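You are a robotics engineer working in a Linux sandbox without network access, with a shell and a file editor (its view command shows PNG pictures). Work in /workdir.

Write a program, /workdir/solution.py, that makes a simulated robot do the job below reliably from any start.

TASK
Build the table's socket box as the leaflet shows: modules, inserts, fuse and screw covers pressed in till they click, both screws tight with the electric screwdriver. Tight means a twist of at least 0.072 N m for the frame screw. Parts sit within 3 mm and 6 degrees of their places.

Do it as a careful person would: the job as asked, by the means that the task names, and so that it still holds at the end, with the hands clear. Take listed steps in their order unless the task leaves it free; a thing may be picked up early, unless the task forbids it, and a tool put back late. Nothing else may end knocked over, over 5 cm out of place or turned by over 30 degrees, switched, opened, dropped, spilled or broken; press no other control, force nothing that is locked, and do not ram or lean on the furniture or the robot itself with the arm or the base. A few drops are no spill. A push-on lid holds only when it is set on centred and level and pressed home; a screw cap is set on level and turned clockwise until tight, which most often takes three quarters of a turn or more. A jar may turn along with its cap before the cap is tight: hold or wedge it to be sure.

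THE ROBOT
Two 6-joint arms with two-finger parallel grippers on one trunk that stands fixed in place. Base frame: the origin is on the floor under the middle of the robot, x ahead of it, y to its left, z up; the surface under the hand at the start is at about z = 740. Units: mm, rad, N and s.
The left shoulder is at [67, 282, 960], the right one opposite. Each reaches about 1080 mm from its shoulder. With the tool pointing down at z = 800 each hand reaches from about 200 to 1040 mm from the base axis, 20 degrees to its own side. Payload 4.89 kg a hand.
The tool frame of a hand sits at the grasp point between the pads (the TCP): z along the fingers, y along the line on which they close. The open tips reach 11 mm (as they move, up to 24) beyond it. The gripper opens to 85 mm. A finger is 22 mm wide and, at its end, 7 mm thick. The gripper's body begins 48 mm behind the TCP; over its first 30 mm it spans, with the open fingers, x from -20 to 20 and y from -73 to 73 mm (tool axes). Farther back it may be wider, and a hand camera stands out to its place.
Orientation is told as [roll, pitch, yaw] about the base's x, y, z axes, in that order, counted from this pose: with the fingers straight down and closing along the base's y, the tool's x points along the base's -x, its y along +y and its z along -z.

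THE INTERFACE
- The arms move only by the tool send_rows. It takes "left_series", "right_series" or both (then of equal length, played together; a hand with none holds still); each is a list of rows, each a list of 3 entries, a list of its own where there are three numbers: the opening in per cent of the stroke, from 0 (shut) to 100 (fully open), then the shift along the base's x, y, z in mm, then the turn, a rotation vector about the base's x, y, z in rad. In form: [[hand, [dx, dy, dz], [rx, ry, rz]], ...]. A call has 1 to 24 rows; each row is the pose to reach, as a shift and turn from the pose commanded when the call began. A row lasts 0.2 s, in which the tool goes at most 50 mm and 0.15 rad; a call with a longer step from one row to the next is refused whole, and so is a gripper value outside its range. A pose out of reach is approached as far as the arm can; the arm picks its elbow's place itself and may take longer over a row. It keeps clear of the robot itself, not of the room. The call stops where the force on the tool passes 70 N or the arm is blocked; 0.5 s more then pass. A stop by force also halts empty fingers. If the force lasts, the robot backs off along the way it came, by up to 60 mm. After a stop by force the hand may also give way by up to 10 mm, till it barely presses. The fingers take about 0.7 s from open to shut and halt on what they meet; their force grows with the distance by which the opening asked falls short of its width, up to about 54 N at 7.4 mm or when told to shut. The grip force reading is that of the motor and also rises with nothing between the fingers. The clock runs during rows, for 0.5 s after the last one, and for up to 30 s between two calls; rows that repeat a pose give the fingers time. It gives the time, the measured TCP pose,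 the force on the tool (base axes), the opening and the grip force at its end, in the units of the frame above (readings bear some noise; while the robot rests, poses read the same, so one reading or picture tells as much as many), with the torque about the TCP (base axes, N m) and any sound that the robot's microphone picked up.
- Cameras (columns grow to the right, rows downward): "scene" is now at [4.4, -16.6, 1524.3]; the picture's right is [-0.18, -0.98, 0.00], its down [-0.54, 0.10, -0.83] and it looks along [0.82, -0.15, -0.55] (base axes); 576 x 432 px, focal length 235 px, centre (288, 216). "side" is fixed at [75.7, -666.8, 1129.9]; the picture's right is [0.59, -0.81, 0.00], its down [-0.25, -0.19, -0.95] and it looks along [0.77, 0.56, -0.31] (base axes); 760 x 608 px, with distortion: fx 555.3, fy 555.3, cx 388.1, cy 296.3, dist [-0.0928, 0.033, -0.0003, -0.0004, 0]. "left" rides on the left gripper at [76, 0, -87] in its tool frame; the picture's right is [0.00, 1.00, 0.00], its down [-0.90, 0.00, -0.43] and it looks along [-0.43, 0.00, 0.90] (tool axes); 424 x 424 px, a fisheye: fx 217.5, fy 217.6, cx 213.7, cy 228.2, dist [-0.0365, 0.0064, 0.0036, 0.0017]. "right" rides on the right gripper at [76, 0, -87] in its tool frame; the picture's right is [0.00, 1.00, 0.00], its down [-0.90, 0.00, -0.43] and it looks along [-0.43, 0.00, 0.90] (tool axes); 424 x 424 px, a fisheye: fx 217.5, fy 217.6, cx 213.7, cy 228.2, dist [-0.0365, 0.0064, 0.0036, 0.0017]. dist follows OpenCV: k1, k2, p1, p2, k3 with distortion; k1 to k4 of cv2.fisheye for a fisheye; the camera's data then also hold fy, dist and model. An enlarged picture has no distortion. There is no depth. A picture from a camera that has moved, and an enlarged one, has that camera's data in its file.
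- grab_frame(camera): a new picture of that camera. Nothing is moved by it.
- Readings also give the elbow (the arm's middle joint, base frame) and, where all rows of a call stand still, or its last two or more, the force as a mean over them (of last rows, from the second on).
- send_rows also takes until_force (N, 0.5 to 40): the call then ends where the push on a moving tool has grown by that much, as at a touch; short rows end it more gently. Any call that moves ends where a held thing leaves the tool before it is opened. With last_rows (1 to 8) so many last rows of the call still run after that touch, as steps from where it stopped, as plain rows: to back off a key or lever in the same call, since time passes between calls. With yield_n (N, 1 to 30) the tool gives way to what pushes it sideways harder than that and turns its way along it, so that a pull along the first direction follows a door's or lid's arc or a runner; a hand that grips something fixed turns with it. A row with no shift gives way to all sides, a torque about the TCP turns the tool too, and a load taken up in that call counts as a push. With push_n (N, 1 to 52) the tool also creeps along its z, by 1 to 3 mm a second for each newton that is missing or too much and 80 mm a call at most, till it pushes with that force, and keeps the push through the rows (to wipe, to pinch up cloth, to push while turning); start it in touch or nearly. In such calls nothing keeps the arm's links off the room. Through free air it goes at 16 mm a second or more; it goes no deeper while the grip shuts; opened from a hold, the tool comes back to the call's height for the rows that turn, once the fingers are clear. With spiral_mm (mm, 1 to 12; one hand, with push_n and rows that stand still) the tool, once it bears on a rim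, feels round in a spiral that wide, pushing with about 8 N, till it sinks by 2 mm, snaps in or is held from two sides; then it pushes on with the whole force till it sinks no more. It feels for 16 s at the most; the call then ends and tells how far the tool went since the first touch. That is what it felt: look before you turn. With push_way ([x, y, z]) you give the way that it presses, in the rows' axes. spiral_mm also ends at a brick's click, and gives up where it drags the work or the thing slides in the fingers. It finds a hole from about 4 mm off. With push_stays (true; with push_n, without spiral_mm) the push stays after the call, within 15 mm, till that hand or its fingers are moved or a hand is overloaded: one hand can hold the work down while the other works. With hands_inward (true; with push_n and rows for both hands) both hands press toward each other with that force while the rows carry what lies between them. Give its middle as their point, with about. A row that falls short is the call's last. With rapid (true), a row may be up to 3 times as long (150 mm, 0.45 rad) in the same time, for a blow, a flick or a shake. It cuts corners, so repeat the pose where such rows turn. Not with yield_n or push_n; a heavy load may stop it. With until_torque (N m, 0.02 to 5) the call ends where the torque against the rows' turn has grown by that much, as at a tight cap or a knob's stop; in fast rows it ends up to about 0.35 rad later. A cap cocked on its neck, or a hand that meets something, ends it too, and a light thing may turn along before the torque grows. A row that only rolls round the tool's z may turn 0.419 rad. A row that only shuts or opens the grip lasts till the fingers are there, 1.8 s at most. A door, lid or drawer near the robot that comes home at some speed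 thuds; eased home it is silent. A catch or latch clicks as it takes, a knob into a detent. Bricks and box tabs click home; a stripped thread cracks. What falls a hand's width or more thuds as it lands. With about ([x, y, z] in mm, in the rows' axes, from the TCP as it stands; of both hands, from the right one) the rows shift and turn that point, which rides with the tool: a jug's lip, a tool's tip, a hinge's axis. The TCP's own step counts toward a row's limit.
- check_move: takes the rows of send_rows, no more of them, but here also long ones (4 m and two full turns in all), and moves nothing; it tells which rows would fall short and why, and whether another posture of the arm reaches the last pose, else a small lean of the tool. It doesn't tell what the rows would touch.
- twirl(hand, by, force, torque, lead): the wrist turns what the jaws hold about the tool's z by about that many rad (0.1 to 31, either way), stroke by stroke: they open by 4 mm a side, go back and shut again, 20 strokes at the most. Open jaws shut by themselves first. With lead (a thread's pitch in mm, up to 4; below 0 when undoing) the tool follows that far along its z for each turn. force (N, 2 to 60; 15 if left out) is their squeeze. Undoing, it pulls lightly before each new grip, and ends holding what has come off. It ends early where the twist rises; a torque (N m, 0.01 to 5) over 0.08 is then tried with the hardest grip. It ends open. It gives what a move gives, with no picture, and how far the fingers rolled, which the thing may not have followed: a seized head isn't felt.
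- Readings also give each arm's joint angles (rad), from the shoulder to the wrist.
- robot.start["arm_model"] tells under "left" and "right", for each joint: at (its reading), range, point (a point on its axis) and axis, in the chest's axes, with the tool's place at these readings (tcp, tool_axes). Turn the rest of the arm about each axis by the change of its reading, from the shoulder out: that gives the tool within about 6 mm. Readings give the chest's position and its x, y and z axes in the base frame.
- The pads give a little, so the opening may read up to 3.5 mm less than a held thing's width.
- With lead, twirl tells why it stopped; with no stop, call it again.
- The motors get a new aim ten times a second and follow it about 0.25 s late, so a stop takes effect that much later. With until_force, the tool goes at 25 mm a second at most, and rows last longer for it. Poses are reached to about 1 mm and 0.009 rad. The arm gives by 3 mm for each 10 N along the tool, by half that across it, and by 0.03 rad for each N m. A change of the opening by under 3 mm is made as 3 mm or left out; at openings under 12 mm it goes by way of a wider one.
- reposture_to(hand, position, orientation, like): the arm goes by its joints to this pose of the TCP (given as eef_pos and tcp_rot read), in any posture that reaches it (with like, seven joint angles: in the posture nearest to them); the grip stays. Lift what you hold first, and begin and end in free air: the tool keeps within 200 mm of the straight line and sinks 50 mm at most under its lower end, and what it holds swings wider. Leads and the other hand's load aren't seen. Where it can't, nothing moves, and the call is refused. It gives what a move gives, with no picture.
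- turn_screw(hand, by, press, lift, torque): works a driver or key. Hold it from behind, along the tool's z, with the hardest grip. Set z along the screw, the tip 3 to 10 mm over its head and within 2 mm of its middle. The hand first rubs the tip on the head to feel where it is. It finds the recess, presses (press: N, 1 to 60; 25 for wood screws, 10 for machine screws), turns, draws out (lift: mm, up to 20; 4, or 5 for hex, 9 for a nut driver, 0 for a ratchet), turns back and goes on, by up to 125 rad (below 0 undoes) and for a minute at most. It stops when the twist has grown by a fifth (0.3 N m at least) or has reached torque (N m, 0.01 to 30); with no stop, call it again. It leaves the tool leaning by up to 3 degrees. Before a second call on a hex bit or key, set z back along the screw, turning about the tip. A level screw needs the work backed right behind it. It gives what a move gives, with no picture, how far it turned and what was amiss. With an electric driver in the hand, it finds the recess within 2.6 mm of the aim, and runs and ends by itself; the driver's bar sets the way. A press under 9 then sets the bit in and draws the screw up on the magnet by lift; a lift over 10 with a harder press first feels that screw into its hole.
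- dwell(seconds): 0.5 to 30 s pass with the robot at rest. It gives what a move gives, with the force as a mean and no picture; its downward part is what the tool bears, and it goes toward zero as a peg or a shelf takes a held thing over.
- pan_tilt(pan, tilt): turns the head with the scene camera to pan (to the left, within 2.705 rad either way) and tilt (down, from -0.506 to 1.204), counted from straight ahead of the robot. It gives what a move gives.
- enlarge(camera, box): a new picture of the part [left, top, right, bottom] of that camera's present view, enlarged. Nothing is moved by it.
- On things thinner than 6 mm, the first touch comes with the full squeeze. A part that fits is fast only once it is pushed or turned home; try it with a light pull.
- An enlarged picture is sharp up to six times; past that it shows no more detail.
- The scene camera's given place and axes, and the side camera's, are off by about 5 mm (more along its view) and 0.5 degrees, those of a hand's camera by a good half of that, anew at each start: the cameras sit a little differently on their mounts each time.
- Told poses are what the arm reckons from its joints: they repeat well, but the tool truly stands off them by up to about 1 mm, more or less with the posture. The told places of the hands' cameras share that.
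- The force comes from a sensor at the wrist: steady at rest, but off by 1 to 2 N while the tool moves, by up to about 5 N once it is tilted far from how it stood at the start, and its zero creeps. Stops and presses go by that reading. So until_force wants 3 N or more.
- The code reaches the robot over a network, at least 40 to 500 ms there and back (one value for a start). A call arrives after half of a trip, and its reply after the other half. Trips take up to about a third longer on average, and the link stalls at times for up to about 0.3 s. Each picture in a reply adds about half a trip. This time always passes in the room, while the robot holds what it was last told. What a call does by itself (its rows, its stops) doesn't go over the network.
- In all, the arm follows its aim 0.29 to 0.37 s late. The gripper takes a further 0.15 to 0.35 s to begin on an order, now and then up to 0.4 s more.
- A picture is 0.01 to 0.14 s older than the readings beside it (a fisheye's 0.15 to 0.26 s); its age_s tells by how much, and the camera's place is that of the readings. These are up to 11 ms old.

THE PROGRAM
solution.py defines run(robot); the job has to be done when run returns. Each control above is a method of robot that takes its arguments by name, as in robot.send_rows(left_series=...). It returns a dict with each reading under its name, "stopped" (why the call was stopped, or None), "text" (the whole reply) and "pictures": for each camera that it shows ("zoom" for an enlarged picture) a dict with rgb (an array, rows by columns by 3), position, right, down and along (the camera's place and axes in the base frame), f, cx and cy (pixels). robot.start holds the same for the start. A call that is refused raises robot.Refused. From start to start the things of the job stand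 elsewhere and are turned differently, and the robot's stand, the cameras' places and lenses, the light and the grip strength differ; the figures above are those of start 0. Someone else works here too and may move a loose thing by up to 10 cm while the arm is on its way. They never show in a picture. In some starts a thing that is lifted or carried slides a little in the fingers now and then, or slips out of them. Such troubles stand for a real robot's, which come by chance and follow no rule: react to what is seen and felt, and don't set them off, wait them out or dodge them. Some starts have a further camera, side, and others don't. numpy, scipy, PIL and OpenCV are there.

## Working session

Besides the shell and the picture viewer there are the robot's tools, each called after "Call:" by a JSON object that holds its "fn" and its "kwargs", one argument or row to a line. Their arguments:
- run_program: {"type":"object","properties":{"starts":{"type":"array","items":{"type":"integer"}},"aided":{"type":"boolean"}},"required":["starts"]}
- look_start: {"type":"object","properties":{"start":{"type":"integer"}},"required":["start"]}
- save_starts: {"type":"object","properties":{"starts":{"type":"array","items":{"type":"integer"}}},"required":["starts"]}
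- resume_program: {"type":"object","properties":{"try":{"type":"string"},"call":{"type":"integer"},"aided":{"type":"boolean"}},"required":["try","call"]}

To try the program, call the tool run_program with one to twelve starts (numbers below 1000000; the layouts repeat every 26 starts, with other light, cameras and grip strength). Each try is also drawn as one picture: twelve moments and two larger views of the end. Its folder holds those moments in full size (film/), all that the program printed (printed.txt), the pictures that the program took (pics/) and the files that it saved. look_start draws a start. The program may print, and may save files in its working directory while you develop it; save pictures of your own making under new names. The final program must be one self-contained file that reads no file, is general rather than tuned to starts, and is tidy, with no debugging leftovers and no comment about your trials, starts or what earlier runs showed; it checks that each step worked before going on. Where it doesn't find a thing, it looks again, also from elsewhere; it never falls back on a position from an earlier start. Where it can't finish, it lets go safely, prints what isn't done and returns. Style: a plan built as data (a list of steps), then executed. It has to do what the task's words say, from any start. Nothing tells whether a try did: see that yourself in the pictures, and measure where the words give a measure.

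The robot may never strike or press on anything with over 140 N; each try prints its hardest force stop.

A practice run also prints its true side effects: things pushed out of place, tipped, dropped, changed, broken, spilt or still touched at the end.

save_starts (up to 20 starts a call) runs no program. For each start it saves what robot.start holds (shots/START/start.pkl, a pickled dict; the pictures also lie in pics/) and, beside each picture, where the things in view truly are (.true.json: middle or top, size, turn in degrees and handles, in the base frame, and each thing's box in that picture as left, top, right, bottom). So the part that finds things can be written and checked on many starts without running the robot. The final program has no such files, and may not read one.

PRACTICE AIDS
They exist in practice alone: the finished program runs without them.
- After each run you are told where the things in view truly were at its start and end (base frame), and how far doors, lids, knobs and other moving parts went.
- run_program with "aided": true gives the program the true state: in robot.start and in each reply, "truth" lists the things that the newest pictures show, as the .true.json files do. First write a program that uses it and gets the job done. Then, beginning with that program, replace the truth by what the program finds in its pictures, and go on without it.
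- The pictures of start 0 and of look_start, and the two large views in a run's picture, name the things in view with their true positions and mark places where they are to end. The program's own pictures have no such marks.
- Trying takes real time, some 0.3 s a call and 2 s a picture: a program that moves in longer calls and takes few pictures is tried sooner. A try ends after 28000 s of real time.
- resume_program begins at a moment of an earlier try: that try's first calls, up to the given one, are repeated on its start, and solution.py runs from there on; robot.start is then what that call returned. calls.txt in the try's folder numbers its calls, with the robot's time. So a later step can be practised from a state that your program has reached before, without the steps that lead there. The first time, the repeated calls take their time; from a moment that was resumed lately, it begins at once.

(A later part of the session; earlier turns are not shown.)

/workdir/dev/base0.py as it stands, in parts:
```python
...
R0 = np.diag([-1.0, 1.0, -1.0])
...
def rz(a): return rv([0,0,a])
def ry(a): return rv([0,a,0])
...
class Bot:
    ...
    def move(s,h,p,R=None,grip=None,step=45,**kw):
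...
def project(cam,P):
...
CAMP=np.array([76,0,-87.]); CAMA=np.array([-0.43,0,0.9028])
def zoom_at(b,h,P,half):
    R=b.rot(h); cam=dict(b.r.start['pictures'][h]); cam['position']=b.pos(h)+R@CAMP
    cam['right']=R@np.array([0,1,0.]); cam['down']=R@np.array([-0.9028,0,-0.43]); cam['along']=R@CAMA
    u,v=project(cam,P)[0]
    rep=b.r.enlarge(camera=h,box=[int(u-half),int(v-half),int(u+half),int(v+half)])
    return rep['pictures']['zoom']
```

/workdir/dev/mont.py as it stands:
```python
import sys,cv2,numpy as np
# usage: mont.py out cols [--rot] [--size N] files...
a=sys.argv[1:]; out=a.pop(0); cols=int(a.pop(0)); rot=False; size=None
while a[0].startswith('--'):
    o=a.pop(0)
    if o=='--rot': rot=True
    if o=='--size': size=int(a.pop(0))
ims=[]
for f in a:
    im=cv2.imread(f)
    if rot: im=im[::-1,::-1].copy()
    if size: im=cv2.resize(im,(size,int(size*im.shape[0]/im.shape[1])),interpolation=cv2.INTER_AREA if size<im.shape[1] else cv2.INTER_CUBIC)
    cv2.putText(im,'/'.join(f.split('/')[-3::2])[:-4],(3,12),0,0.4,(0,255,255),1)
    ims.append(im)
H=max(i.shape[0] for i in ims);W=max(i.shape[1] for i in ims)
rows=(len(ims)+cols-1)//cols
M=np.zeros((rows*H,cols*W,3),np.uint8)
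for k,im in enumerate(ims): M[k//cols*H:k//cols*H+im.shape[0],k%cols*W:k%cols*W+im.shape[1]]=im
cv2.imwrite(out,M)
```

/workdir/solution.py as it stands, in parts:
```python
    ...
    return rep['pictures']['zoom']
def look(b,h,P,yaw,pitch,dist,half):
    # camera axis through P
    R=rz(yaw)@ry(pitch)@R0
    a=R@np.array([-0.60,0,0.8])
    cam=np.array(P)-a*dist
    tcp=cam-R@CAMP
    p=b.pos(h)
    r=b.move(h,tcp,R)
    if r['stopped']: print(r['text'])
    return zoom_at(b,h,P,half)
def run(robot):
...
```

View /workdir/pics/m.png

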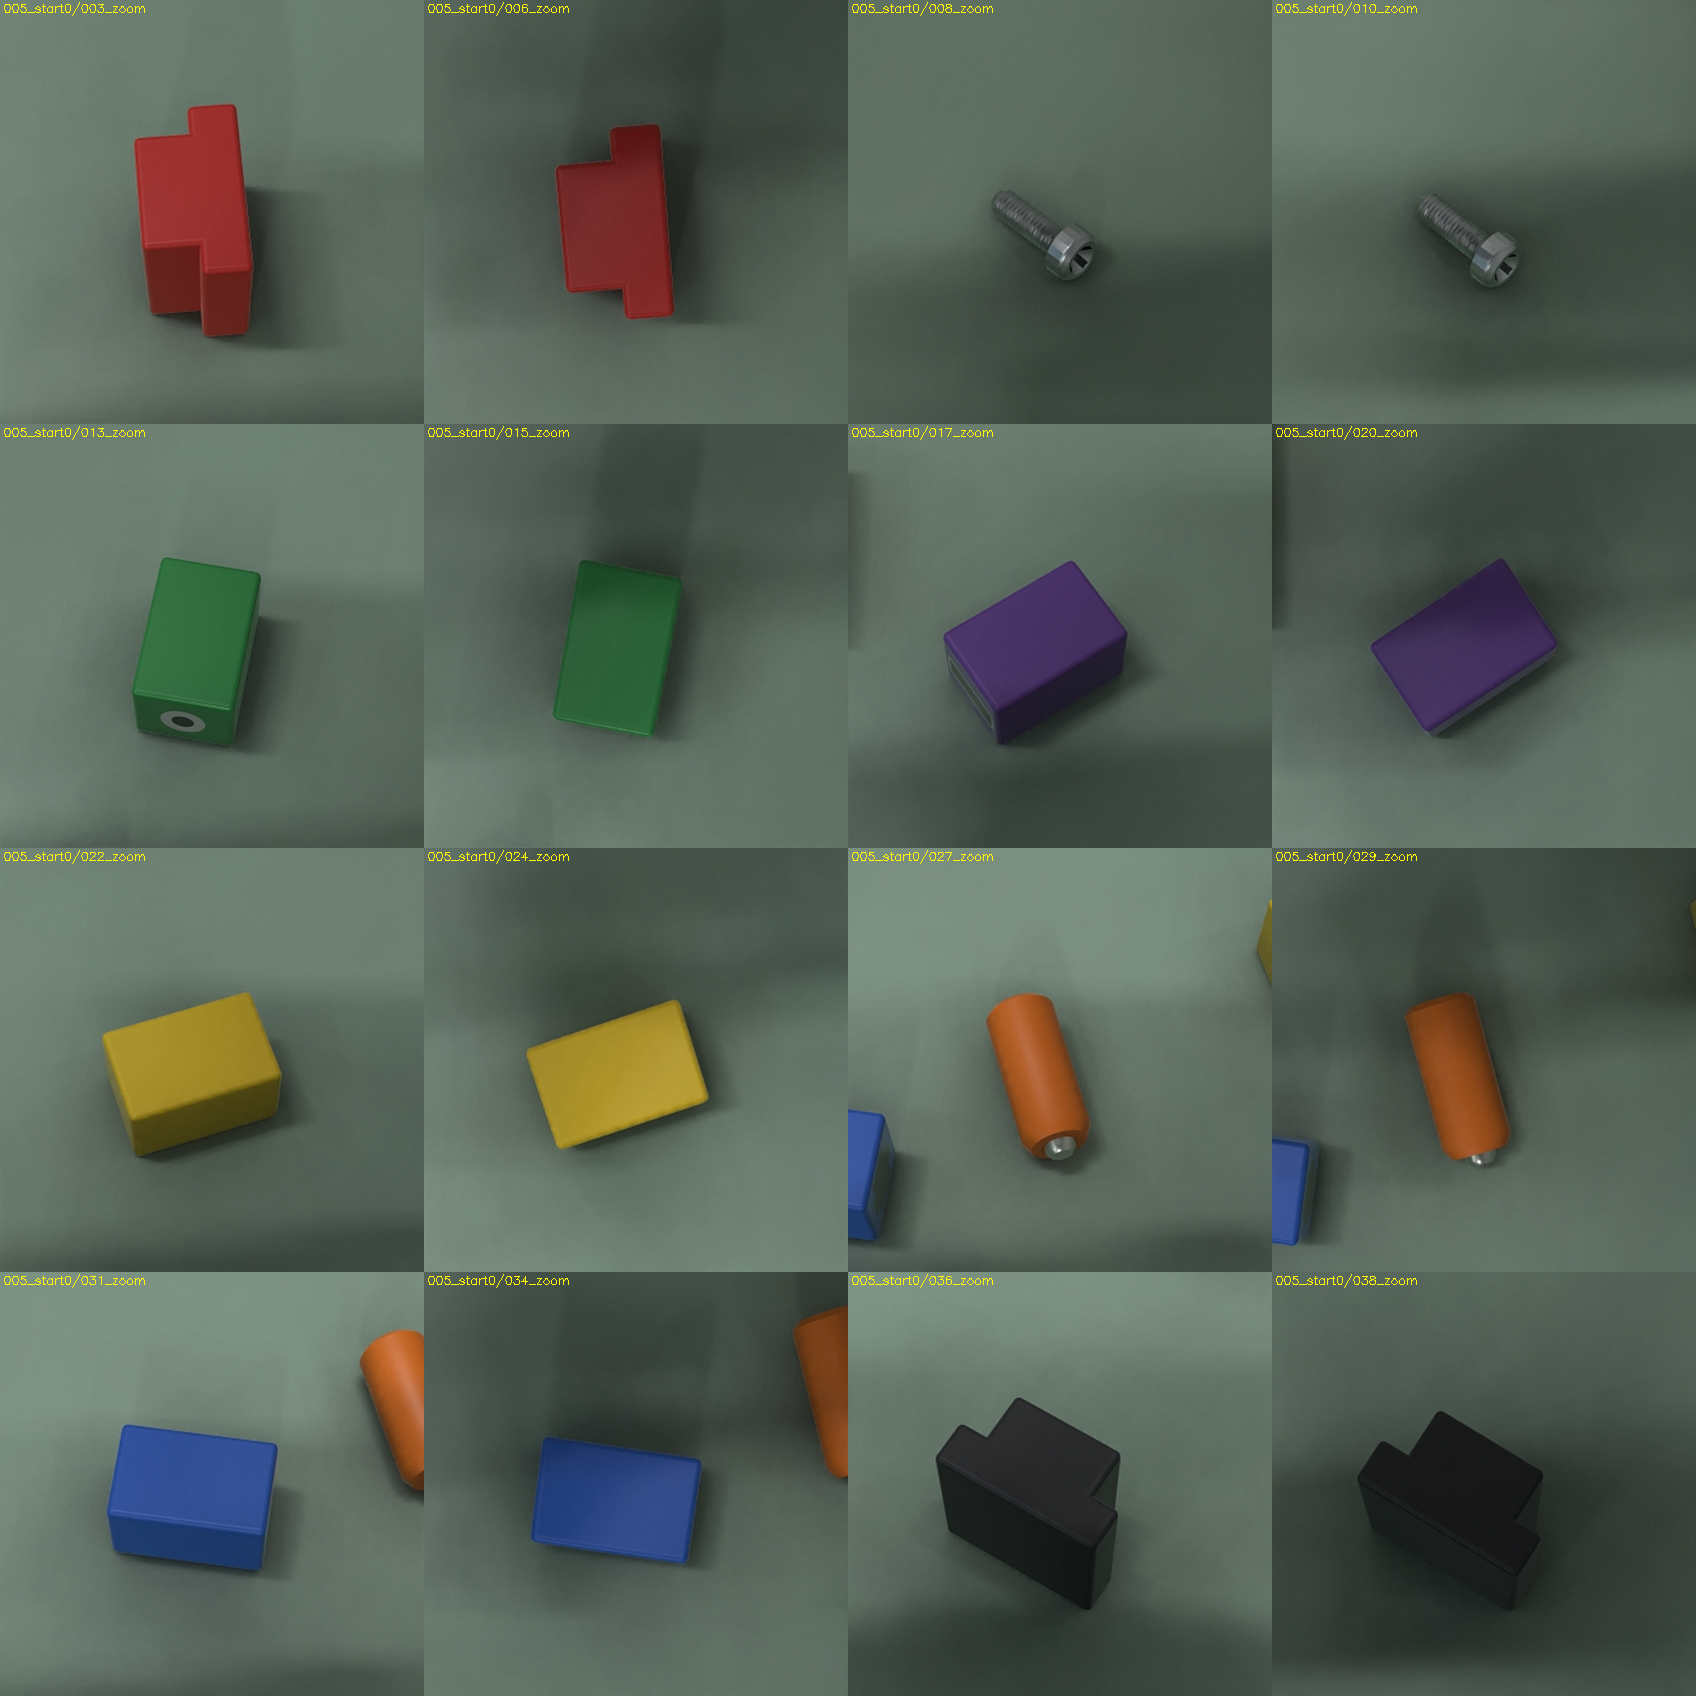

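```bash
cd /workdir; python3 - <<'EOF'
s=open('dev/base0.py').read()
s=s.replace("    rep=b.r.enlarge(camera=h,box","    u=min(max(u,half),424-half);v=min(max(v,half),424-half)\n    rep=b.r.enlarge(camera=h,box")
s+='''
def look(b,h,P,yaw,pitch,dist,half):
    R=rz(yaw)@ry(pitch)@R0
    a=R@np.array([-0.30,0,0.954])
    cam=np.array(P)-a*dist
    tcp=cam-R@CAMP
    r=b.move(h,tcp,R)
    if r['stopped']: print(r['text'])
    return zoom_at(b,h,P,half)
'''
open('dev/base0.py','w').write(s)
EOF
cat > dev/e2.py <<'EOF'
def run(robot):
    b=Bot(robot)
    T={}
    for t in robot.start['truth']: T.setdefault(t['name'].split()[0],t)
    b.move('left',[600,450,1020])
    robot.enlarge(camera='scene',box=[330,170,426,262])
    H=np.array(T['socket']['centre'])+[0,0,20]; a=math.radians(T['socket']['yaw']); u=np.array([math.cos(a),math.sin(a),0])
    b.move('right',[750,-200,900],R0)
    for s in (160,100,-160):
        look(b,'right',H+u*s,0,0.3,190,45)
        look(b,'right',H+u*s,0.7*np.sign(s),-0.3,190,45)
    b.move('right',[750,-100,900],R0)
    H=np.array(T['trim']['centre'])+[0,0,5]; a=math.radians(T['trim']['yaw']); u=np.array([math.cos(a),math.sin(a),0])
    for s in (160,-160):
        look(b,'right',H+u*s,0,0.3,190,45)
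        look(b,'right',H+u*s,0.5*np.sign(s),-0.6,190,45)
    b.move('right',[600,-450,1020],R0)
    for n in ['switch','grey','mains','charger','beige']:
        P=np.array(T[n]['centre'])+[0,0,10]; print(n)
        look(b,'left',P,0,0.0,220,45)
        look(b,'left',P,0.0,-0.7,220,45)
EOF
cat dev/base0.py dev/e2.py > solution.py
```

```text
(no output)
```

Call:
{"fn": "run_program", "kwargs": {
  "starts": [2],
  "aided": true
}}

```text
start 2: the program ran to its end; ended at 55 s after 45 calls; force stops 0; side effects: none; picture: runs/006_start2/film.png
truly, at the start (base frame, mm): socket box housing middle [809.0, -59.0, 760.0], turned -87.0 degrees; power inlet middle [946.0, -172.0, 753.0], turned 34.0 degrees; cable grommet middle [816.0, -545.0, 753.0], turned 95.0 degrees; trim frame middle [710.0, -100.0, 745.0], turned -90.0 degrees; switch module middle [726.0, 185.0, 763.0], turned -118.0 degrees; mains module middle [962.0, 56.0, 762.0], turned -17.0 degrees; mains module middle [793.0, 338.0, 762.0], turned 81.0 degrees; charger module middle [1004.0, 316.0, 762.0], turned -125.0 degrees; grey jack carrier middle [800.0, 234.0, 762.0], turned 92.0 degrees; beige jack carrier middle [952.0, -23.0, 762.0], turned -5.0 degrees; blue network insert middle [658.0, -595.0, 747.0], turned -86.0 degrees; yellow network insert middle [652.0, -146.0, 747.0], turned 46.0 degrees; purple video insert middle [653.0, -259.0, 747.0], turned 77.0 degrees; green audio insert middle [707.0, -419.0, 747.0], turned 54.0 degrees; fuse carrier middle [805.0, -494.0, 746.0], turned -163.0 degrees; frame screw middle [645.0, -45.0, 744.0], turned 137.0 degrees
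truly, at the end (base frame, mm): socket box housing middle [809.0, -59.0, 760.0], turned -87.0 degrees; power inlet middle [946.0, -172.0, 753.0], turned 34.0 degrees; cable grommet middle [816.0, -545.0, 753.0], turned 95.0 degrees; trim frame middle [710.0, -100.0, 745.0], turned -90.0 degrees; switch module middle [726.0, 185.0, 763.0], turned -118.0 degrees; mains module middle [962.0, 56.0, 762.0], turned -17.0 degrees; mains module middle [793.0, 338.0, 762.0], turned 81.0 degrees; charger module middle [1004.0, 316.0, 762.0], turned -125.0 degrees; grey jack carrier middle [800.0, 234.0, 762.0], turned 92.0 degrees; beige jack carrier middle [952.0, -23.0, 762.0], turned -5.0 degrees; blue network insert middle [658.0, -595.0, 747.0], turned -86.0 degrees; yellow network insert middle [652.0, -146.0, 747.0], turned 46.0 degrees; purple video insert middle [653.0, -259.0, 747.0], turned 77.0 degrees; green audio insert middle [707.0, -419.0, 747.0], turned 54.0 degrees; fuse carrier middle [805.0, -494.0, 746.0], turned -163.0 degrees; frame screw middle [645.0, -45.0, 744.0], turned 137.0 degrees
switch
grey
mains
charger
beige
```

```bash
cd /workdir; python3 dev/mont.py pics/m.png 5 --rot --size 400 $(ls runs/006_start2/pics/*zoom.png | tail -20)
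```

```text
(no output)
```

View /workdir/pics/m.png

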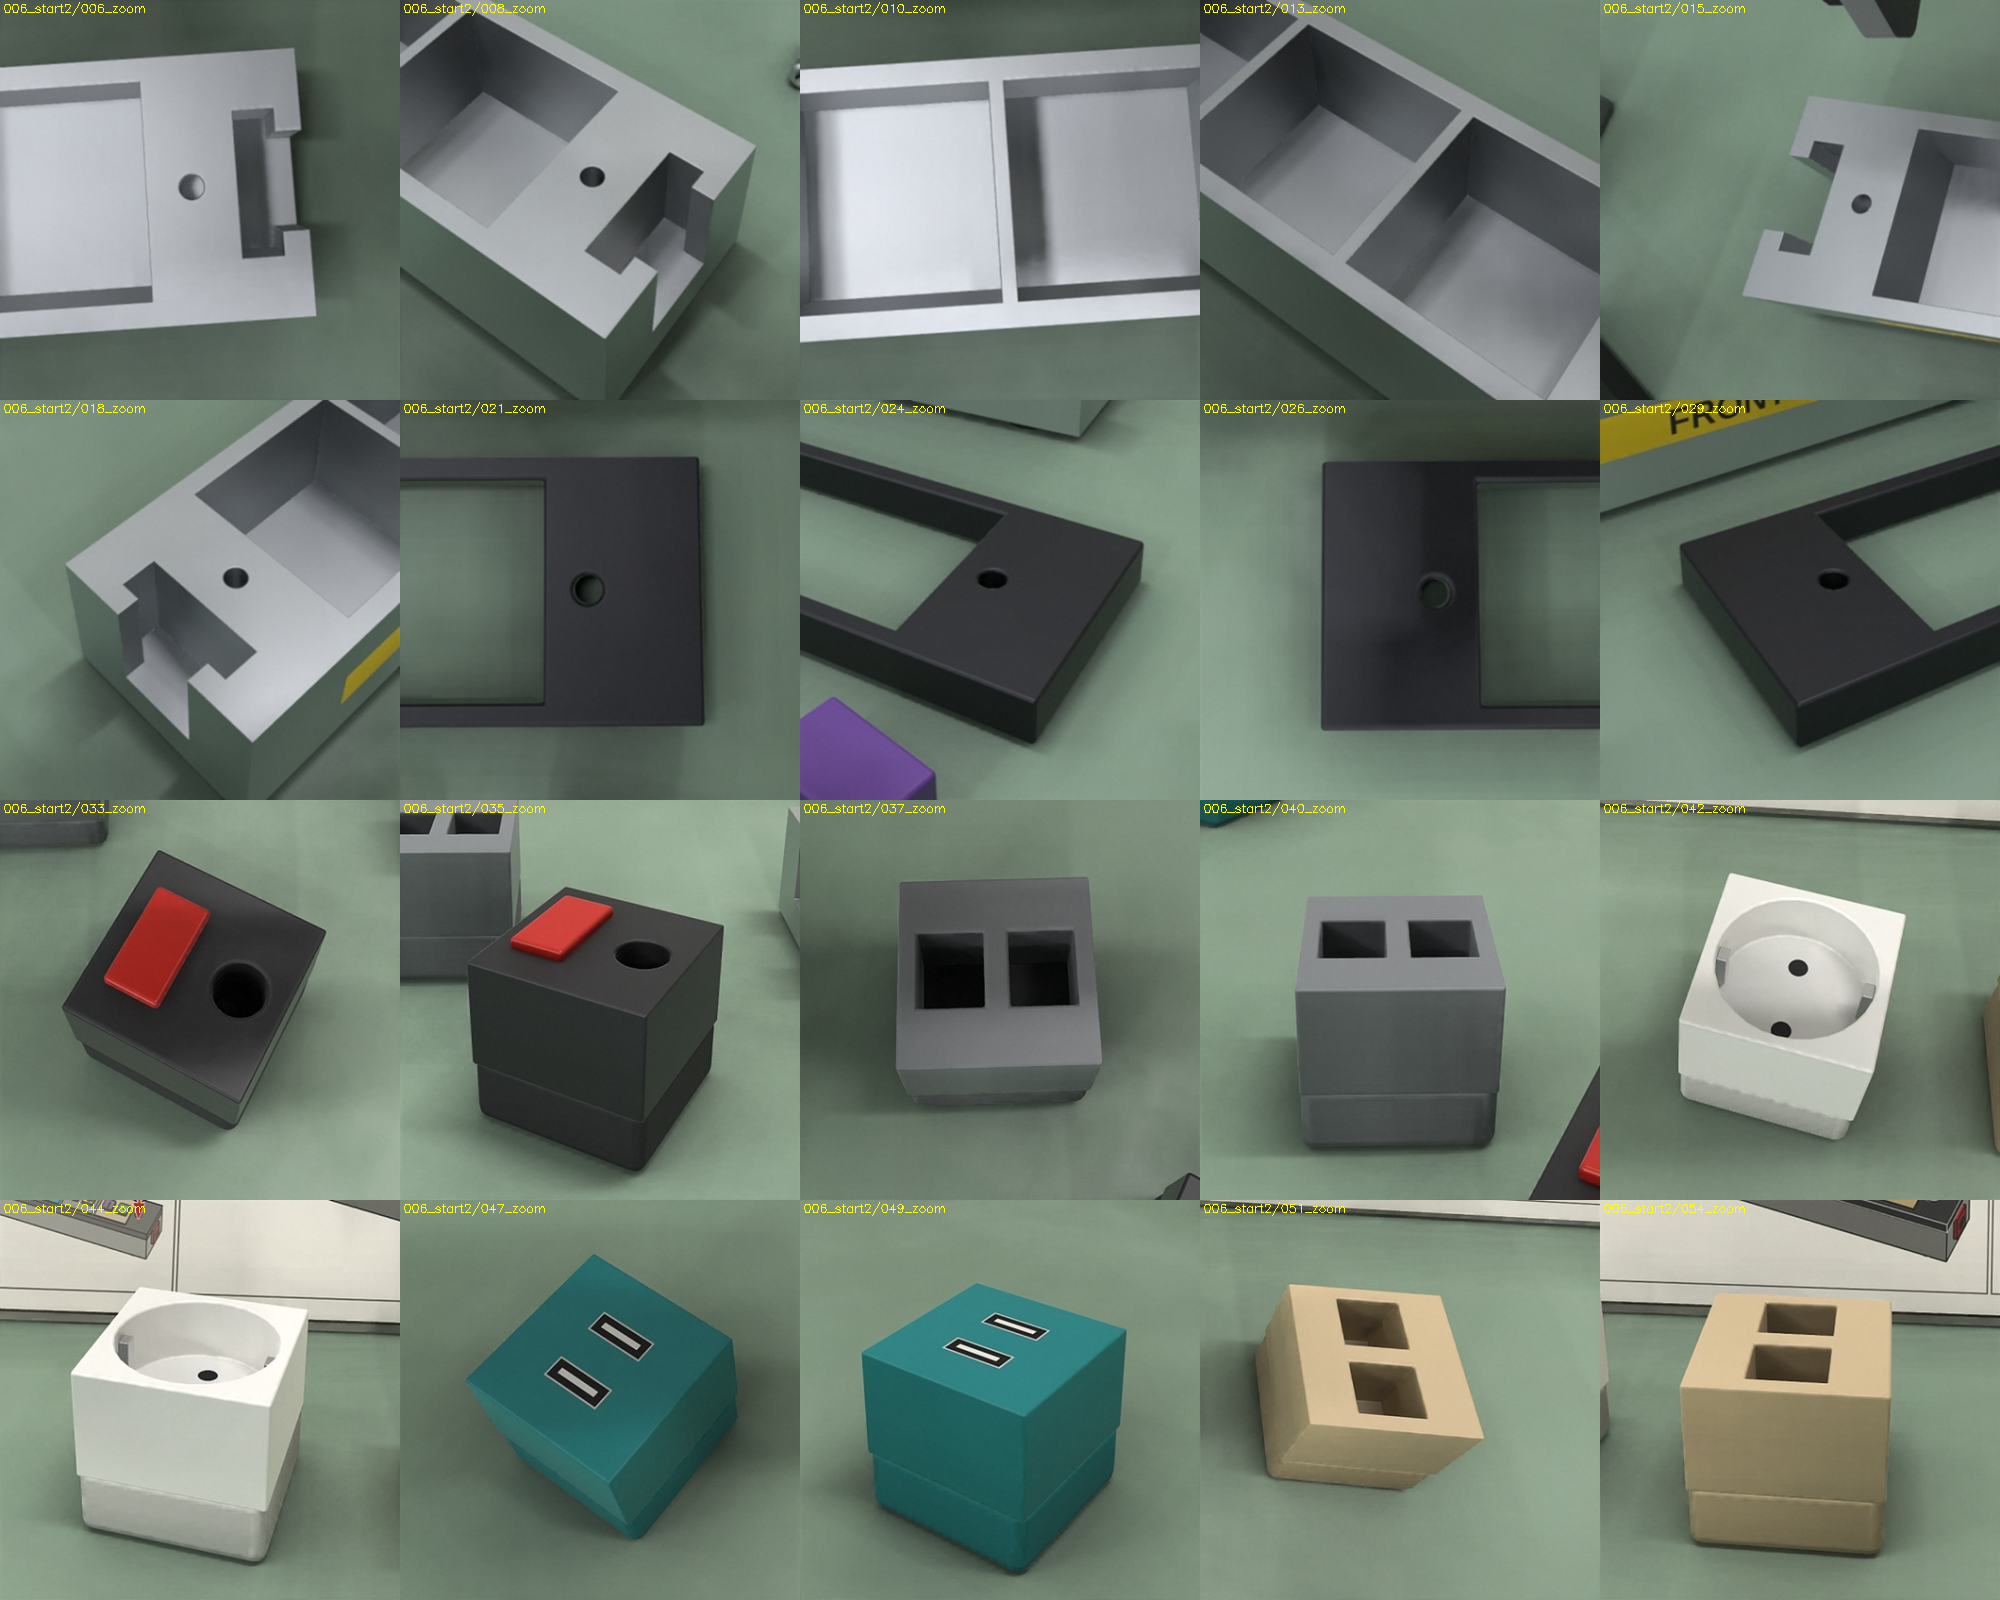

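```bash
cd /workdir; cat > dev/e3.py <<'EOF'
def run(robot):
    b=Bot(robot)
    b.move('left',[550,520,1020]); b.move('right',[550,-560,1020])
    r=robot.pan_tilt(pan=0,tilt=0.68)
    c=robot.grab_frame(camera='scene')['pictures']['scene']
    def z(P,w):
        u,v=project(c,P)[0]
        robot.enlarge(camera='scene',box=[int(u-w),int(v-w*.75),int(u+w),int(v+w*.75)])
    z([1120,0,840],60)
    z([900,-300,790],60)
EOF
cat dev/base0.py dev/e3.py > solution.py
```

```text
(no output)
```

Call:
{"fn": "run_program", "kwargs": {
  "starts": [1,2,3,4,8,10,14,17],
  "aided": true
}}

```text
start 1: the program ran to its end; ended at 6 s after 6 calls; force stops 0; side effects: none; picture: runs/007_start1/film.png
truly, at the start (base frame, mm): socket box housing middle [838.0, 114.0, 760.0], turned -73.0 degrees; power inlet middle [759.0, -202.0, 753.0], turned 50.0 degrees; cable grommet middle [769.0, -131.0, 753.0], turned 24.0 degrees; trim frame middle [709.0, 85.0, 745.0], turned -90.0 degrees; switch module middle [763.0, 510.0, 763.0], turned 108.0 degrees; mains module middle [659.0, 315.0, 762.0], turned 109.0 degrees; mains module middle [671.0, 445.0, 762.0], turned -25.0 degrees; charger module middle [996.0, 367.0, 762.0], turned -53.0 degrees; grey jack carrier middle [862.0, 379.0, 762.0], turned -30.0 degrees; beige jack carrier middle [767.0, 409.0, 762.0], turned 137.0 degrees; blue network insert middle [973.0, 6.0, 747.0], turned 124.0 degrees; yellow network insert middle [749.0, -269.0, 747.0], turned -126.0 degrees; purple video insert middle [723.0, -143.0, 747.0], turned -74.0 degrees; green audio insert middle [647.0, 62.0, 747.0], turned 107.0 degrees; fuse carrier middle [806.0, -379.0, 746.0], turned 56.0 degrees; frame screw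 middle [849.0, -93.0, 744.0], turned -140.0 degrees
truly, at the end (base frame, mm): socket box housing middle [838.0, 114.0, 760.0], turned -73.0 degrees; power inlet middle [759.0, -202.0, 753.0], turned 50.0 degrees; cable grommet middle [769.0, -131.0, 753.0], turned 24.0 degrees; trim frame middle [709.0, 85.0, 745.0], turned -90.0 degrees; switch module middle [763.0, 510.0, 763.0], turned 108.0 degrees; mains module middle [659.0, 315.0, 762.0], turned 109.0 degrees; mains module middle [671.0, 445.0, 762.0], turned -25.0 degrees; charger module middle [996.0, 367.0, 762.0], turned -53.0 degrees; grey jack carrier middle [862.0, 379.0, 762.0], turned -30.0 degrees; beige jack carrier middle [767.0, 409.0, 762.0], turned 137.0 degrees; blue network insert middle [973.0, 6.0, 747.0], turned 124.0 degrees; yellow network insert middle [749.0, -269.0, 747.0], turned -126.0 degrees; purple video insert middle [723.0, -143.0, 747.0], turned -74.0 degrees; green audio insert middle [647.0, 62.0, 747.0], turned 107.0 degrees; fuse carrier middle [806.0, -379.0, 746.0], turned 56.0 degrees; frame screw middle [849.0, -93.0, 744.0], turned -140.0 degrees

start 2: the program ran to its end; ended at 6 s after 6 calls; force stops 0; side effects: none; picture: runs/007_start2/film.png
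truly, at the start (base frame, mm): socket box housing middle [809.0, -59.0, 760.0], turned -87.0 degrees; power inlet middle [946.0, -172.0, 753.0], turned 34.0 degrees; cable grommet middle [816.0, -545.0, 753.0], turned 95.0 degrees; trim frame middle [710.0, -100.0, 745.0], turned -90.0 degrees; switch module middle [726.0, 185.0, 763.0], turned -118.0 degrees; mains module middle [962.0, 56.0, 762.0], turned -17.0 degrees; mains module middle [793.0, 338.0, 762.0], turned 81.0 degrees; charger module middle [1004.0, 316.0, 762.0], turned -125.0 degrees; grey jack carrier middle [800.0, 234.0, 762.0], turned 92.0 degrees; beige jack carrier middle [952.0, -23.0, 762.0], turned -5.0 degrees; blue network insert middle [658.0, -595.0, 747.0], turned -86.0 degrees; yellow network insert middle [652.0, -146.0, 747.0], turned 46.0 degrees; purple video insert middle [653.0, -259.0, 747.0], turned 77.0 degrees; green audio insert middle [707.0, -419.0, 747.0], turned 54.0 degrees; fuse carrier middle [805.0, -494.0, 746.0], turned -163.0 degrees; frame screw middle [645.0, -45.0, 744.0], turned 137.0 degrees
truly, at the end (base frame, mm): socket box housing middle [809.0, -59.0, 760.0], turned -87.0 degrees; power inlet middle [946.0, -172.0, 753.0], turned 34.0 degrees; cable grommet middle [816.0, -545.0, 753.0], turned 95.0 degrees; trim frame middle [710.0, -100.0, 745.0], turned -90.0 degrees; switch module middle [726.0, 185.0, 763.0], turned -118.0 degrees; mains module middle [962.0, 56.0, 762.0], turned -17.0 degrees; mains module middle [793.0, 338.0, 762.0], turned 81.0 degrees; charger module middle [1004.0, 316.0, 762.0], turned -125.0 degrees; grey jack carrier middle [800.0, 234.0, 762.0], turned 92.0 degrees; beige jack carrier middle [952.0, -23.0,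 762.0], turned -5.0 degrees; blue network insert middle [658.0, -595.0, 747.0], turned -86.0 degrees; yellow network insert middle [652.0, -146.0, 747.0], turned 46.0 degrees; purple video insert middle [653.0, -259.0, 747.0], turned 77.0 degrees; green audio insert middle [707.0, -419.0, 747.0], turned 54.0 degrees; fuse carrier middle [805.0, -494.0, 746.0], turned -163.0 degrees; frame screw middle [645.0, -45.0, 744.0], turned 137.0 degrees

start 3: the program ran to its end; ended at 7 s after 6 calls; force stops 0; side effects: none; picture: runs/007_start3/film.png
truly, at the start (base frame, mm): socket box housing middle [865.0, 67.0, 760.0], turned 86.0 degrees; power inlet middle [690.0, -316.0, 753.0], turned 99.0 degrees; cable grommet middle [985.0, 26.0, 753.0], turned 126.0 degrees; trim frame middle [715.0, 81.0, 745.0], turned -88.0 degrees; switch module middle [811.0, 404.0, 763.0], turned -111.0 degrees; mains module middle [670.0, 369.0, 762.0], turned 57.0 degrees; mains module middle [774.0, 576.0, 762.0], turned 11.0 degrees; charger module middle [826.0, 322.0, 762.0], turned 136.0 degrees; grey jack carrier middle [953.0, 323.0, 762.0], turned 33.0 degrees; beige jack carrier middle [1043.0, 446.0, 762.0], turned -47.0 degrees; blue network insert middle [929.0, -354.0, 747.0], turned 39.0 degrees; yellow network insert middle [933.0, -297.0, 747.0], turned 155.0 degrees; purple video insert middle [732.0, -137.0, 747.0], turned 151.0 degrees; green audio insert middle [787.0, -41.0, 747.0], turned 177.0 degrees; fuse carrier middle [652.0, -88.0, 746.0], turned -141.0 degrees; frame screw middle [957.0, -16.0, 744.0], turned -31.0 degrees
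truly, at the end (base frame, mm): socket box housing middle [865.0, 67.0, 760.0], turned 86.0 degrees; power inlet middle [690.0, -316.0, 753.0], turned 99.0 degrees; cable grommet middle [985.0, 26.0, 753.0], turned 126.0 degrees; trim frame middle [715.0, 81.0, 745.0], turned -88.0 degrees; switch module middle [811.0, 404.0, 763.0], turned -111.0 degrees; mains module middle [670.0, 369.0, 762.0], turned 57.0 degrees; mains module middle [774.0, 576.0, 762.0], turned 11.0 degrees; charger module middle [826.0, 322.0, 762.0], turned 136.0 degrees; grey jack carrier middle [953.0, 323.0, 762.0], turned 33.0 degrees; beige jack carrier middle [1043.0, 446.0, 762.0], turned -47.0 degrees; blue network insert middle [929.0, -354.0, 747.0], turned 39.0 degrees; yellow network insert middle [933.0, -297.0, 747.0], turned 155.0 degrees; purple video insert middle [732.0, -137.0, 747.0], turned 151.0 degrees; green audio insert middle [787.0, -41.0, 747.0], turned 177.0 degrees; fuse carrier middle [652.0, -88.0, 746.0], turned -141.0 degrees; frame screw middle [957.0, -16.0, 744.0], turned -31.0 degrees

start 4: the program ran to its end; ended at 7 s after 6 calls; force stops 0; side effects: none; picture: runs/007_start4/film.png
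truly, at the start (base frame, mm): socket box housing middle [831.0, -35.0, 760.0], turned -89.0 degrees; power inlet middle [713.0, -422.0, 753.0], turned 106.0 degrees; cable grommet middle [1006.0, -28.0, 753.0], turned -12.0 degrees; trim frame middle [702.0, 71.0, 745.0], turned -82.0 degrees; switch module middle [950.0, 147.0, 763.0], turned -178.0 degrees; mains module middle [775.0, 350.0, 762.0], turned 153.0 degrees; mains module middle [906.0, 387.0, 762.0], turned -160.0 degrees; charger module middle [986.0, 373.0, 762.0], turned -88.0 degrees; grey jack carrier middle [857.0, 206.0, 762.0], turned 28.0 degrees; beige jack carrier middle [969.0, 241.0, 762.0], turned -8.0 degrees; blue network insert middle [734.0, -493.0, 747.0], turned 10.0 degrees; yellow network insert middle [664.0, -450.0, 747.0], turned 174.0 degrees; purple video insert middle [888.0, -422.0, 747.0], turned 175.0 degrees; green audio insert middle [767.0, -425.0, 747.0], turned -169.0 degrees; fuse carrier middle [652.0, -293.0, 746.0], turned 151.0 degrees; frame screw middle [897.0, -124.0, 744.0], turned 178.0 degrees
truly, at the end (base frame, mm): socket box housing middle [831.0, -35.0, 760.0], turned -89.0 degrees; power inlet middle [713.0, -422.0, 753.0], turned 106.0 degrees; cable grommet middle [1006.0, -28.0, 753.0], turned -12.0 degrees; trim frame middle [702.0, 71.0, 745.0], turned -82.0 degrees; switch module middle [950.0, 147.0, 763.0], turned -178.0 degrees; mains module middle [775.0, 350.0, 762.0], turned 153.0 degrees; mains module middle [906.0, 387.0, 762.0], turned -160.0 degrees; charger module middle [986.0, 373.0, 762.0], turned -88.0 degrees; grey jack carrier middle [857.0, 206.0, 762.0], turned 28.0 degrees; beige jack carrier middle [969.0, 241.0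, 762.0], turned -8.0 degrees; blue network insert middle [734.0, -493.0, 747.0], turned 10.0 degrees; yellow network insert middle [664.0, -450.0, 747.0], turned 174.0 degrees; purple video insert middle [888.0, -422.0, 747.0], turned 175.0 degrees; green audio insert middle [767.0, -425.0, 747.0], turned -169.0 degrees; fuse carrier middle [652.0, -293.0, 746.0], turned 151.0 degrees; frame screw middle [897.0, -124.0, 744.0], turned 178.0 degrees

start 8: the program ran to its end; ended at 7 s after 6 calls; force stops 0; side effects: none; picture: runs/007_start8/film.png
truly, at the start (base frame, mm): socket box housing middle [782.0, 17.0, 760.0], turned 78.0 degrees; power inlet middle [735.0, -316.0, 753.0], turned 14.0 degrees; cable grommet middle [910.0, -397.0, 753.0], turned -100.0 degrees; trim frame middle [655.0, 40.0, 745.0], turned -85.0 degrees; switch module middle [852.0, 258.0, 763.0], turned -145.0 degrees; mains module middle [693.0, 500.0, 762.0], turned 21.0 degrees; mains module middle [870.0, 498.0, 762.0], turned 80.0 degrees; charger module middle [799.0, 396.0, 762.0], turned 11.0 degrees; grey jack carrier middle [925.0, 311.0, 762.0], turned -89.0 degrees; beige jack carrier middle [748.0, 273.0, 762.0], turned -45.0 degrees; blue network insert middle [886.0, -103.0, 747.0], turned -162.0 degrees; yellow network insert middle [760.0, -422.0, 747.0], turned 97.0 degrees; purple video insert middle [674.0, -425.0, 747.0], turned -173.0 degrees; green audio insert middle [769.0, -265.0, 747.0], turned 12.0 degrees; fuse carrier middle [977.0, -184.0, 746.0], turned -165.0 degrees; screw cover middle [758.0, -218.0, 745.0], turned -6.0 degrees
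truly, at the end (base frame, mm): socket box housing middle [782.0, 17.0, 760.0], turned 78.0 degrees; power inlet middle [735.0, -316.0, 753.0], turned 14.0 degrees; cable grommet middle [910.0, -397.0, 753.0], turned -100.0 degrees; trim frame middle [655.0, 40.0, 745.0], turned -85.0 degrees; switch module middle [852.0, 258.0, 763.0], turned -145.0 degrees; mains module middle [693.0, 500.0, 762.0], turned 21.0 degrees; mains module middle [870.0, 498.0, 762.0], turned 80.0 degrees; charger module middle [799.0, 396.0, 762.0], turned 11.0 degrees; grey jack carrier middle [925.0, 311.0, 762.0], turned -89.0 degrees; beige jack carrier middle [748.0, 273.0, 762.0], turned -45.0 degrees; blue network insert middle [886.0, -103.0, 747.0], turned -162.0 degrees; yellow network insert middle [760.0, -422.0, 747.0], turned 97.0 degrees; purple video insert middle [674.0, -425.0, 747.0], turned -173.0 degrees; green audio insert middle [769.0, -265.0, 747.0], turned 12.0 degrees; fuse carrier middle [977.0, -184.0, 746.0], turned -165.0 degrees; screw cover middle [758.0, -218.0, 745.0], turned -6.0 degrees

start 10: the program ran to its end; ended at 7 s after 6 calls; force stops 0; side effects: none; picture: runs/007_start10/film.png
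truly, at the start (base frame, mm): socket box housing middle [868.0, -61.0, 760.0], turned -107.0 degrees; power inlet middle [677.0, -366.0, 753.0], turned 74.0 degrees; cable grommet middle [765.0, -387.0, 753.0], turned -14.0 degrees; trim frame middle [710.0, -50.0, 745.0], turned -90.0 degrees; switch module middle [676.0, 417.0, 763.0], turned 154.0 degrees; mains module middle [797.0, 247.0, 762.0], turned 100.0 degrees; mains module middle [840.0, 403.0, 762.0], turned -117.0 degrees; charger module middle [876.0, 285.0, 762.0], turned 56.0 degrees; grey jack carrier middle [678.0, 284.0, 762.0], turned 29.0 degrees; beige jack carrier middle [823.0, 168.0, 762.0], turned -112.0 degrees; blue network insert middle [756.0, -457.0, 747.0], turned 135.0 degrees; yellow network insert middle [764.0, -91.0, 747.0], turned 80.0 degrees; purple video insert middle [688.0, -295.0, 747.0], turned -53.0 degrees; green audio insert middle [681.0, -463.0, 747.0], turned 9.0 degrees; fuse carrier middle [862.0, -438.0, 746.0], turned 128.0 degrees; frame screw middle [722.0, -353.0, 744.0], turned 41.0 degrees
truly, at the end (base frame, mm): socket box housing middle [868.0, -61.0, 760.0], turned -107.0 degrees; power inlet middle [677.0, -366.0, 753.0], turned 74.0 degrees; cable grommet middle [765.0, -387.0, 753.0], turned -14.0 degrees; trim frame middle [710.0, -50.0, 745.0], turned -90.0 degrees; switch module middle [676.0, 417.0, 763.0], turned 154.0 degrees; mains module middle [797.0, 247.0, 762.0], turned 100.0 degrees; mains module middle [840.0, 403.0, 762.0], turned -117.0 degrees; charger module middle [876.0, 285.0, 762.0], turned 56.0 degrees; grey jack carrier middle [678.0, 284.0, 762.0], turned 29.0 degrees; beige jack carrier middle [823.0, 168.0,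 762.0], turned -112.0 degrees; blue network insert middle [756.0, -457.0, 747.0], turned 135.0 degrees; yellow network insert middle [764.0, -91.0, 747.0], turned 80.0 degrees; purple video insert middle [688.0, -295.0, 747.0], turned -53.0 degrees; green audio insert middle [681.0, -463.0, 747.0], turned 9.0 degrees; fuse carrier middle [862.0, -438.0, 746.0], turned 128.0 degrees; frame screw middle [722.0, -353.0, 744.0], turned 41.0 degrees

start 14: the program ran to its end; ended at 7 s after 6 calls; force stops 0; side effects: none; picture: runs/007_start14/film.png
truly, at the start (base frame, mm): socket box housing middle [815.0, -22.0, 760.0], turned 91.0 degrees; power inlet middle [648.0, -281.0, 753.0], turned -176.0 degrees; cable grommet middle [643.0, -394.0, 753.0], turned 153.0 degrees; trim frame middle [731.0, -16.0, 745.0], turned -89.0 degrees; switch module middle [939.0, 121.0, 763.0], turned 86.0 degrees; mains module middle [782.0, 239.0, 762.0], turned 102.0 degrees; mains module middle [878.0, 367.0, 762.0], turned 45.0 degrees; charger module middle [712.0, 442.0, 762.0], turned -115.0 degrees; grey jack carrier middle [853.0, 267.0, 762.0], turned 21.0 degrees; beige jack carrier middle [765.0, 366.0, 762.0], turned -110.0 degrees; blue network insert middle [901.0, -424.0, 747.0], turned 54.0 degrees; yellow network insert middle [879.0, 52.0, 747.0], turned -144.0 degrees; purple video insert middle [948.0, -77.0, 747.0], turned -130.0 degrees; green audio insert middle [880.0, -102.0, 747.0], turned -132.0 degrees; fuse carrier middle [651.0, -158.0, 746.0], turned 29.0 degrees; frame screw middle [642.0, -117.0, 743.0], turned -145.0 degrees
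truly, at the end (base frame, mm): socket box housing middle [815.0, -22.0, 760.0], turned 91.0 degrees; power inlet middle [648.0, -281.0, 753.0], turned -176.0 degrees; cable grommet middle [643.0, -394.0, 753.0], turned 153.0 degrees; trim frame middle [731.0, -16.0, 745.0], turned -89.0 degrees; switch module middle [939.0, 121.0, 763.0], turned 86.0 degrees; mains module middle [782.0, 239.0, 762.0], turned 102.0 degrees; mains module middle [878.0, 367.0, 762.0], turned 45.0 degrees; charger module middle [712.0, 442.0, 762.0], turned -115.0 degrees; grey jack carrier middle [853.0, 267.0, 762.0], turned 21.0 degrees; beige jack carrier middle [765.0, 366.0, 762.0], turned -110.0 degrees; blue network insert middle [901.0, -424.0, 747.0], turned 54.0 degrees; yellow network insert middle [879.0, 52.0, 747.0], turned -144.0 degrees; purple video insert middle [948.0, -77.0, 747.0], turned -130.0 degrees; green audio insert middle [880.0, -102.0, 747.0], turned -132.0 degrees; fuse carrier middle [651.0, -158.0, 746.0], turned 29.0 degrees; frame screw middle [642.0, -117.0, 743.0], turned -145.0 degrees

start 17: the program ran to its end; ended at 7 s after 6 calls; force stops 0; side effects: none; picture: runs/007_start17/film.png
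truly, at the start (base frame, mm): socket box housing middle [830.0, 100.0, 760.0], turned -90.0 degrees; power inlet middle [697.0, -154.0, 753.0], turned -53.0 degrees; cable grommet middle [970.0, 19.0, 753.0], turned 56.0 degrees; trim frame middle [712.0, 193.0, 745.0], turned -104.0 degrees; switch module middle [787.0, 443.0, 763.0], turned 17.0 degrees; mains module middle [949.0, 516.0, 762.0], turned -19.0 degrees; mains module middle [678.0, 517.0, 762.0], turned -98.0 degrees; charger module middle [963.0, 143.0, 762.0], turned -160.0 degrees; grey jack carrier middle [917.0, 367.0, 762.0], turned -40.0 degrees; beige jack carrier middle [939.0, 282.0, 762.0], turned -114.0 degrees; blue network insert middle [757.0, -318.0, 747.0], turned 149.0 degrees; yellow network insert middle [969.0, -296.0, 747.0], turned 165.0 degrees; purple video insert middle [716.0, -56.0, 747.0], turned -87.0 degrees; green audio insert middle [724.0, -270.0, 747.0], turned 54.0 degrees; fuse carrier middle [632.0, -259.0, 746.0], turned 81.0 degrees; frame screw middle [998.0, 58.0, 743.0], turned -46.0 degrees
truly, at the end (base frame, mm): socket box housing middle [830.0, 100.0, 760.0], turned -90.0 degrees; power inlet middle [697.0, -154.0, 753.0], turned -53.0 degrees; cable grommet middle [970.0, 19.0, 753.0], turned 56.0 degrees; trim frame middle [712.0, 193.0, 745.0], turned -104.0 degrees; switch module middle [787.0, 443.0, 763.0], turned 17.0 degrees; mains module middle [949.0, 516.0, 762.0], turned -19.0 degrees; mains module middle [678.0, 517.0, 762.0], turned -98.0 degrees; charger module middle [963.0, 143.0, 762.0], turned -160.0 degrees; grey jack carrier middle [917.0, 367.0, 762.0], turned -40.0 degrees; beige jack carrier middle [939.0, 282.0, 762.0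], turned -114.0 degrees; blue network insert middle [757.0, -318.0, 747.0], turned 149.0 degrees; yellow network insert middle [969.0, -296.0, 747.0], turned 165.0 degrees; purple video insert middle [716.0, -56.0, 747.0], turned -87.0 degrees; green audio insert middle [724.0, -270.0, 747.0], turned 54.0 degrees; fuse carrier middle [632.0, -259.0, 746.0], turned 81.0 degrees; frame screw middle [998.0, 58.0, 743.0], turned -46.0 degrees
```

```bash
cd /workdir; python3 dev/mont.py pics/m.png 4 --size 500 $(for s in 1 2 3 4 8 10 14 17; do ls runs/007_start$s/pics/*zoom.png; done)
```

```text
(no output)
```

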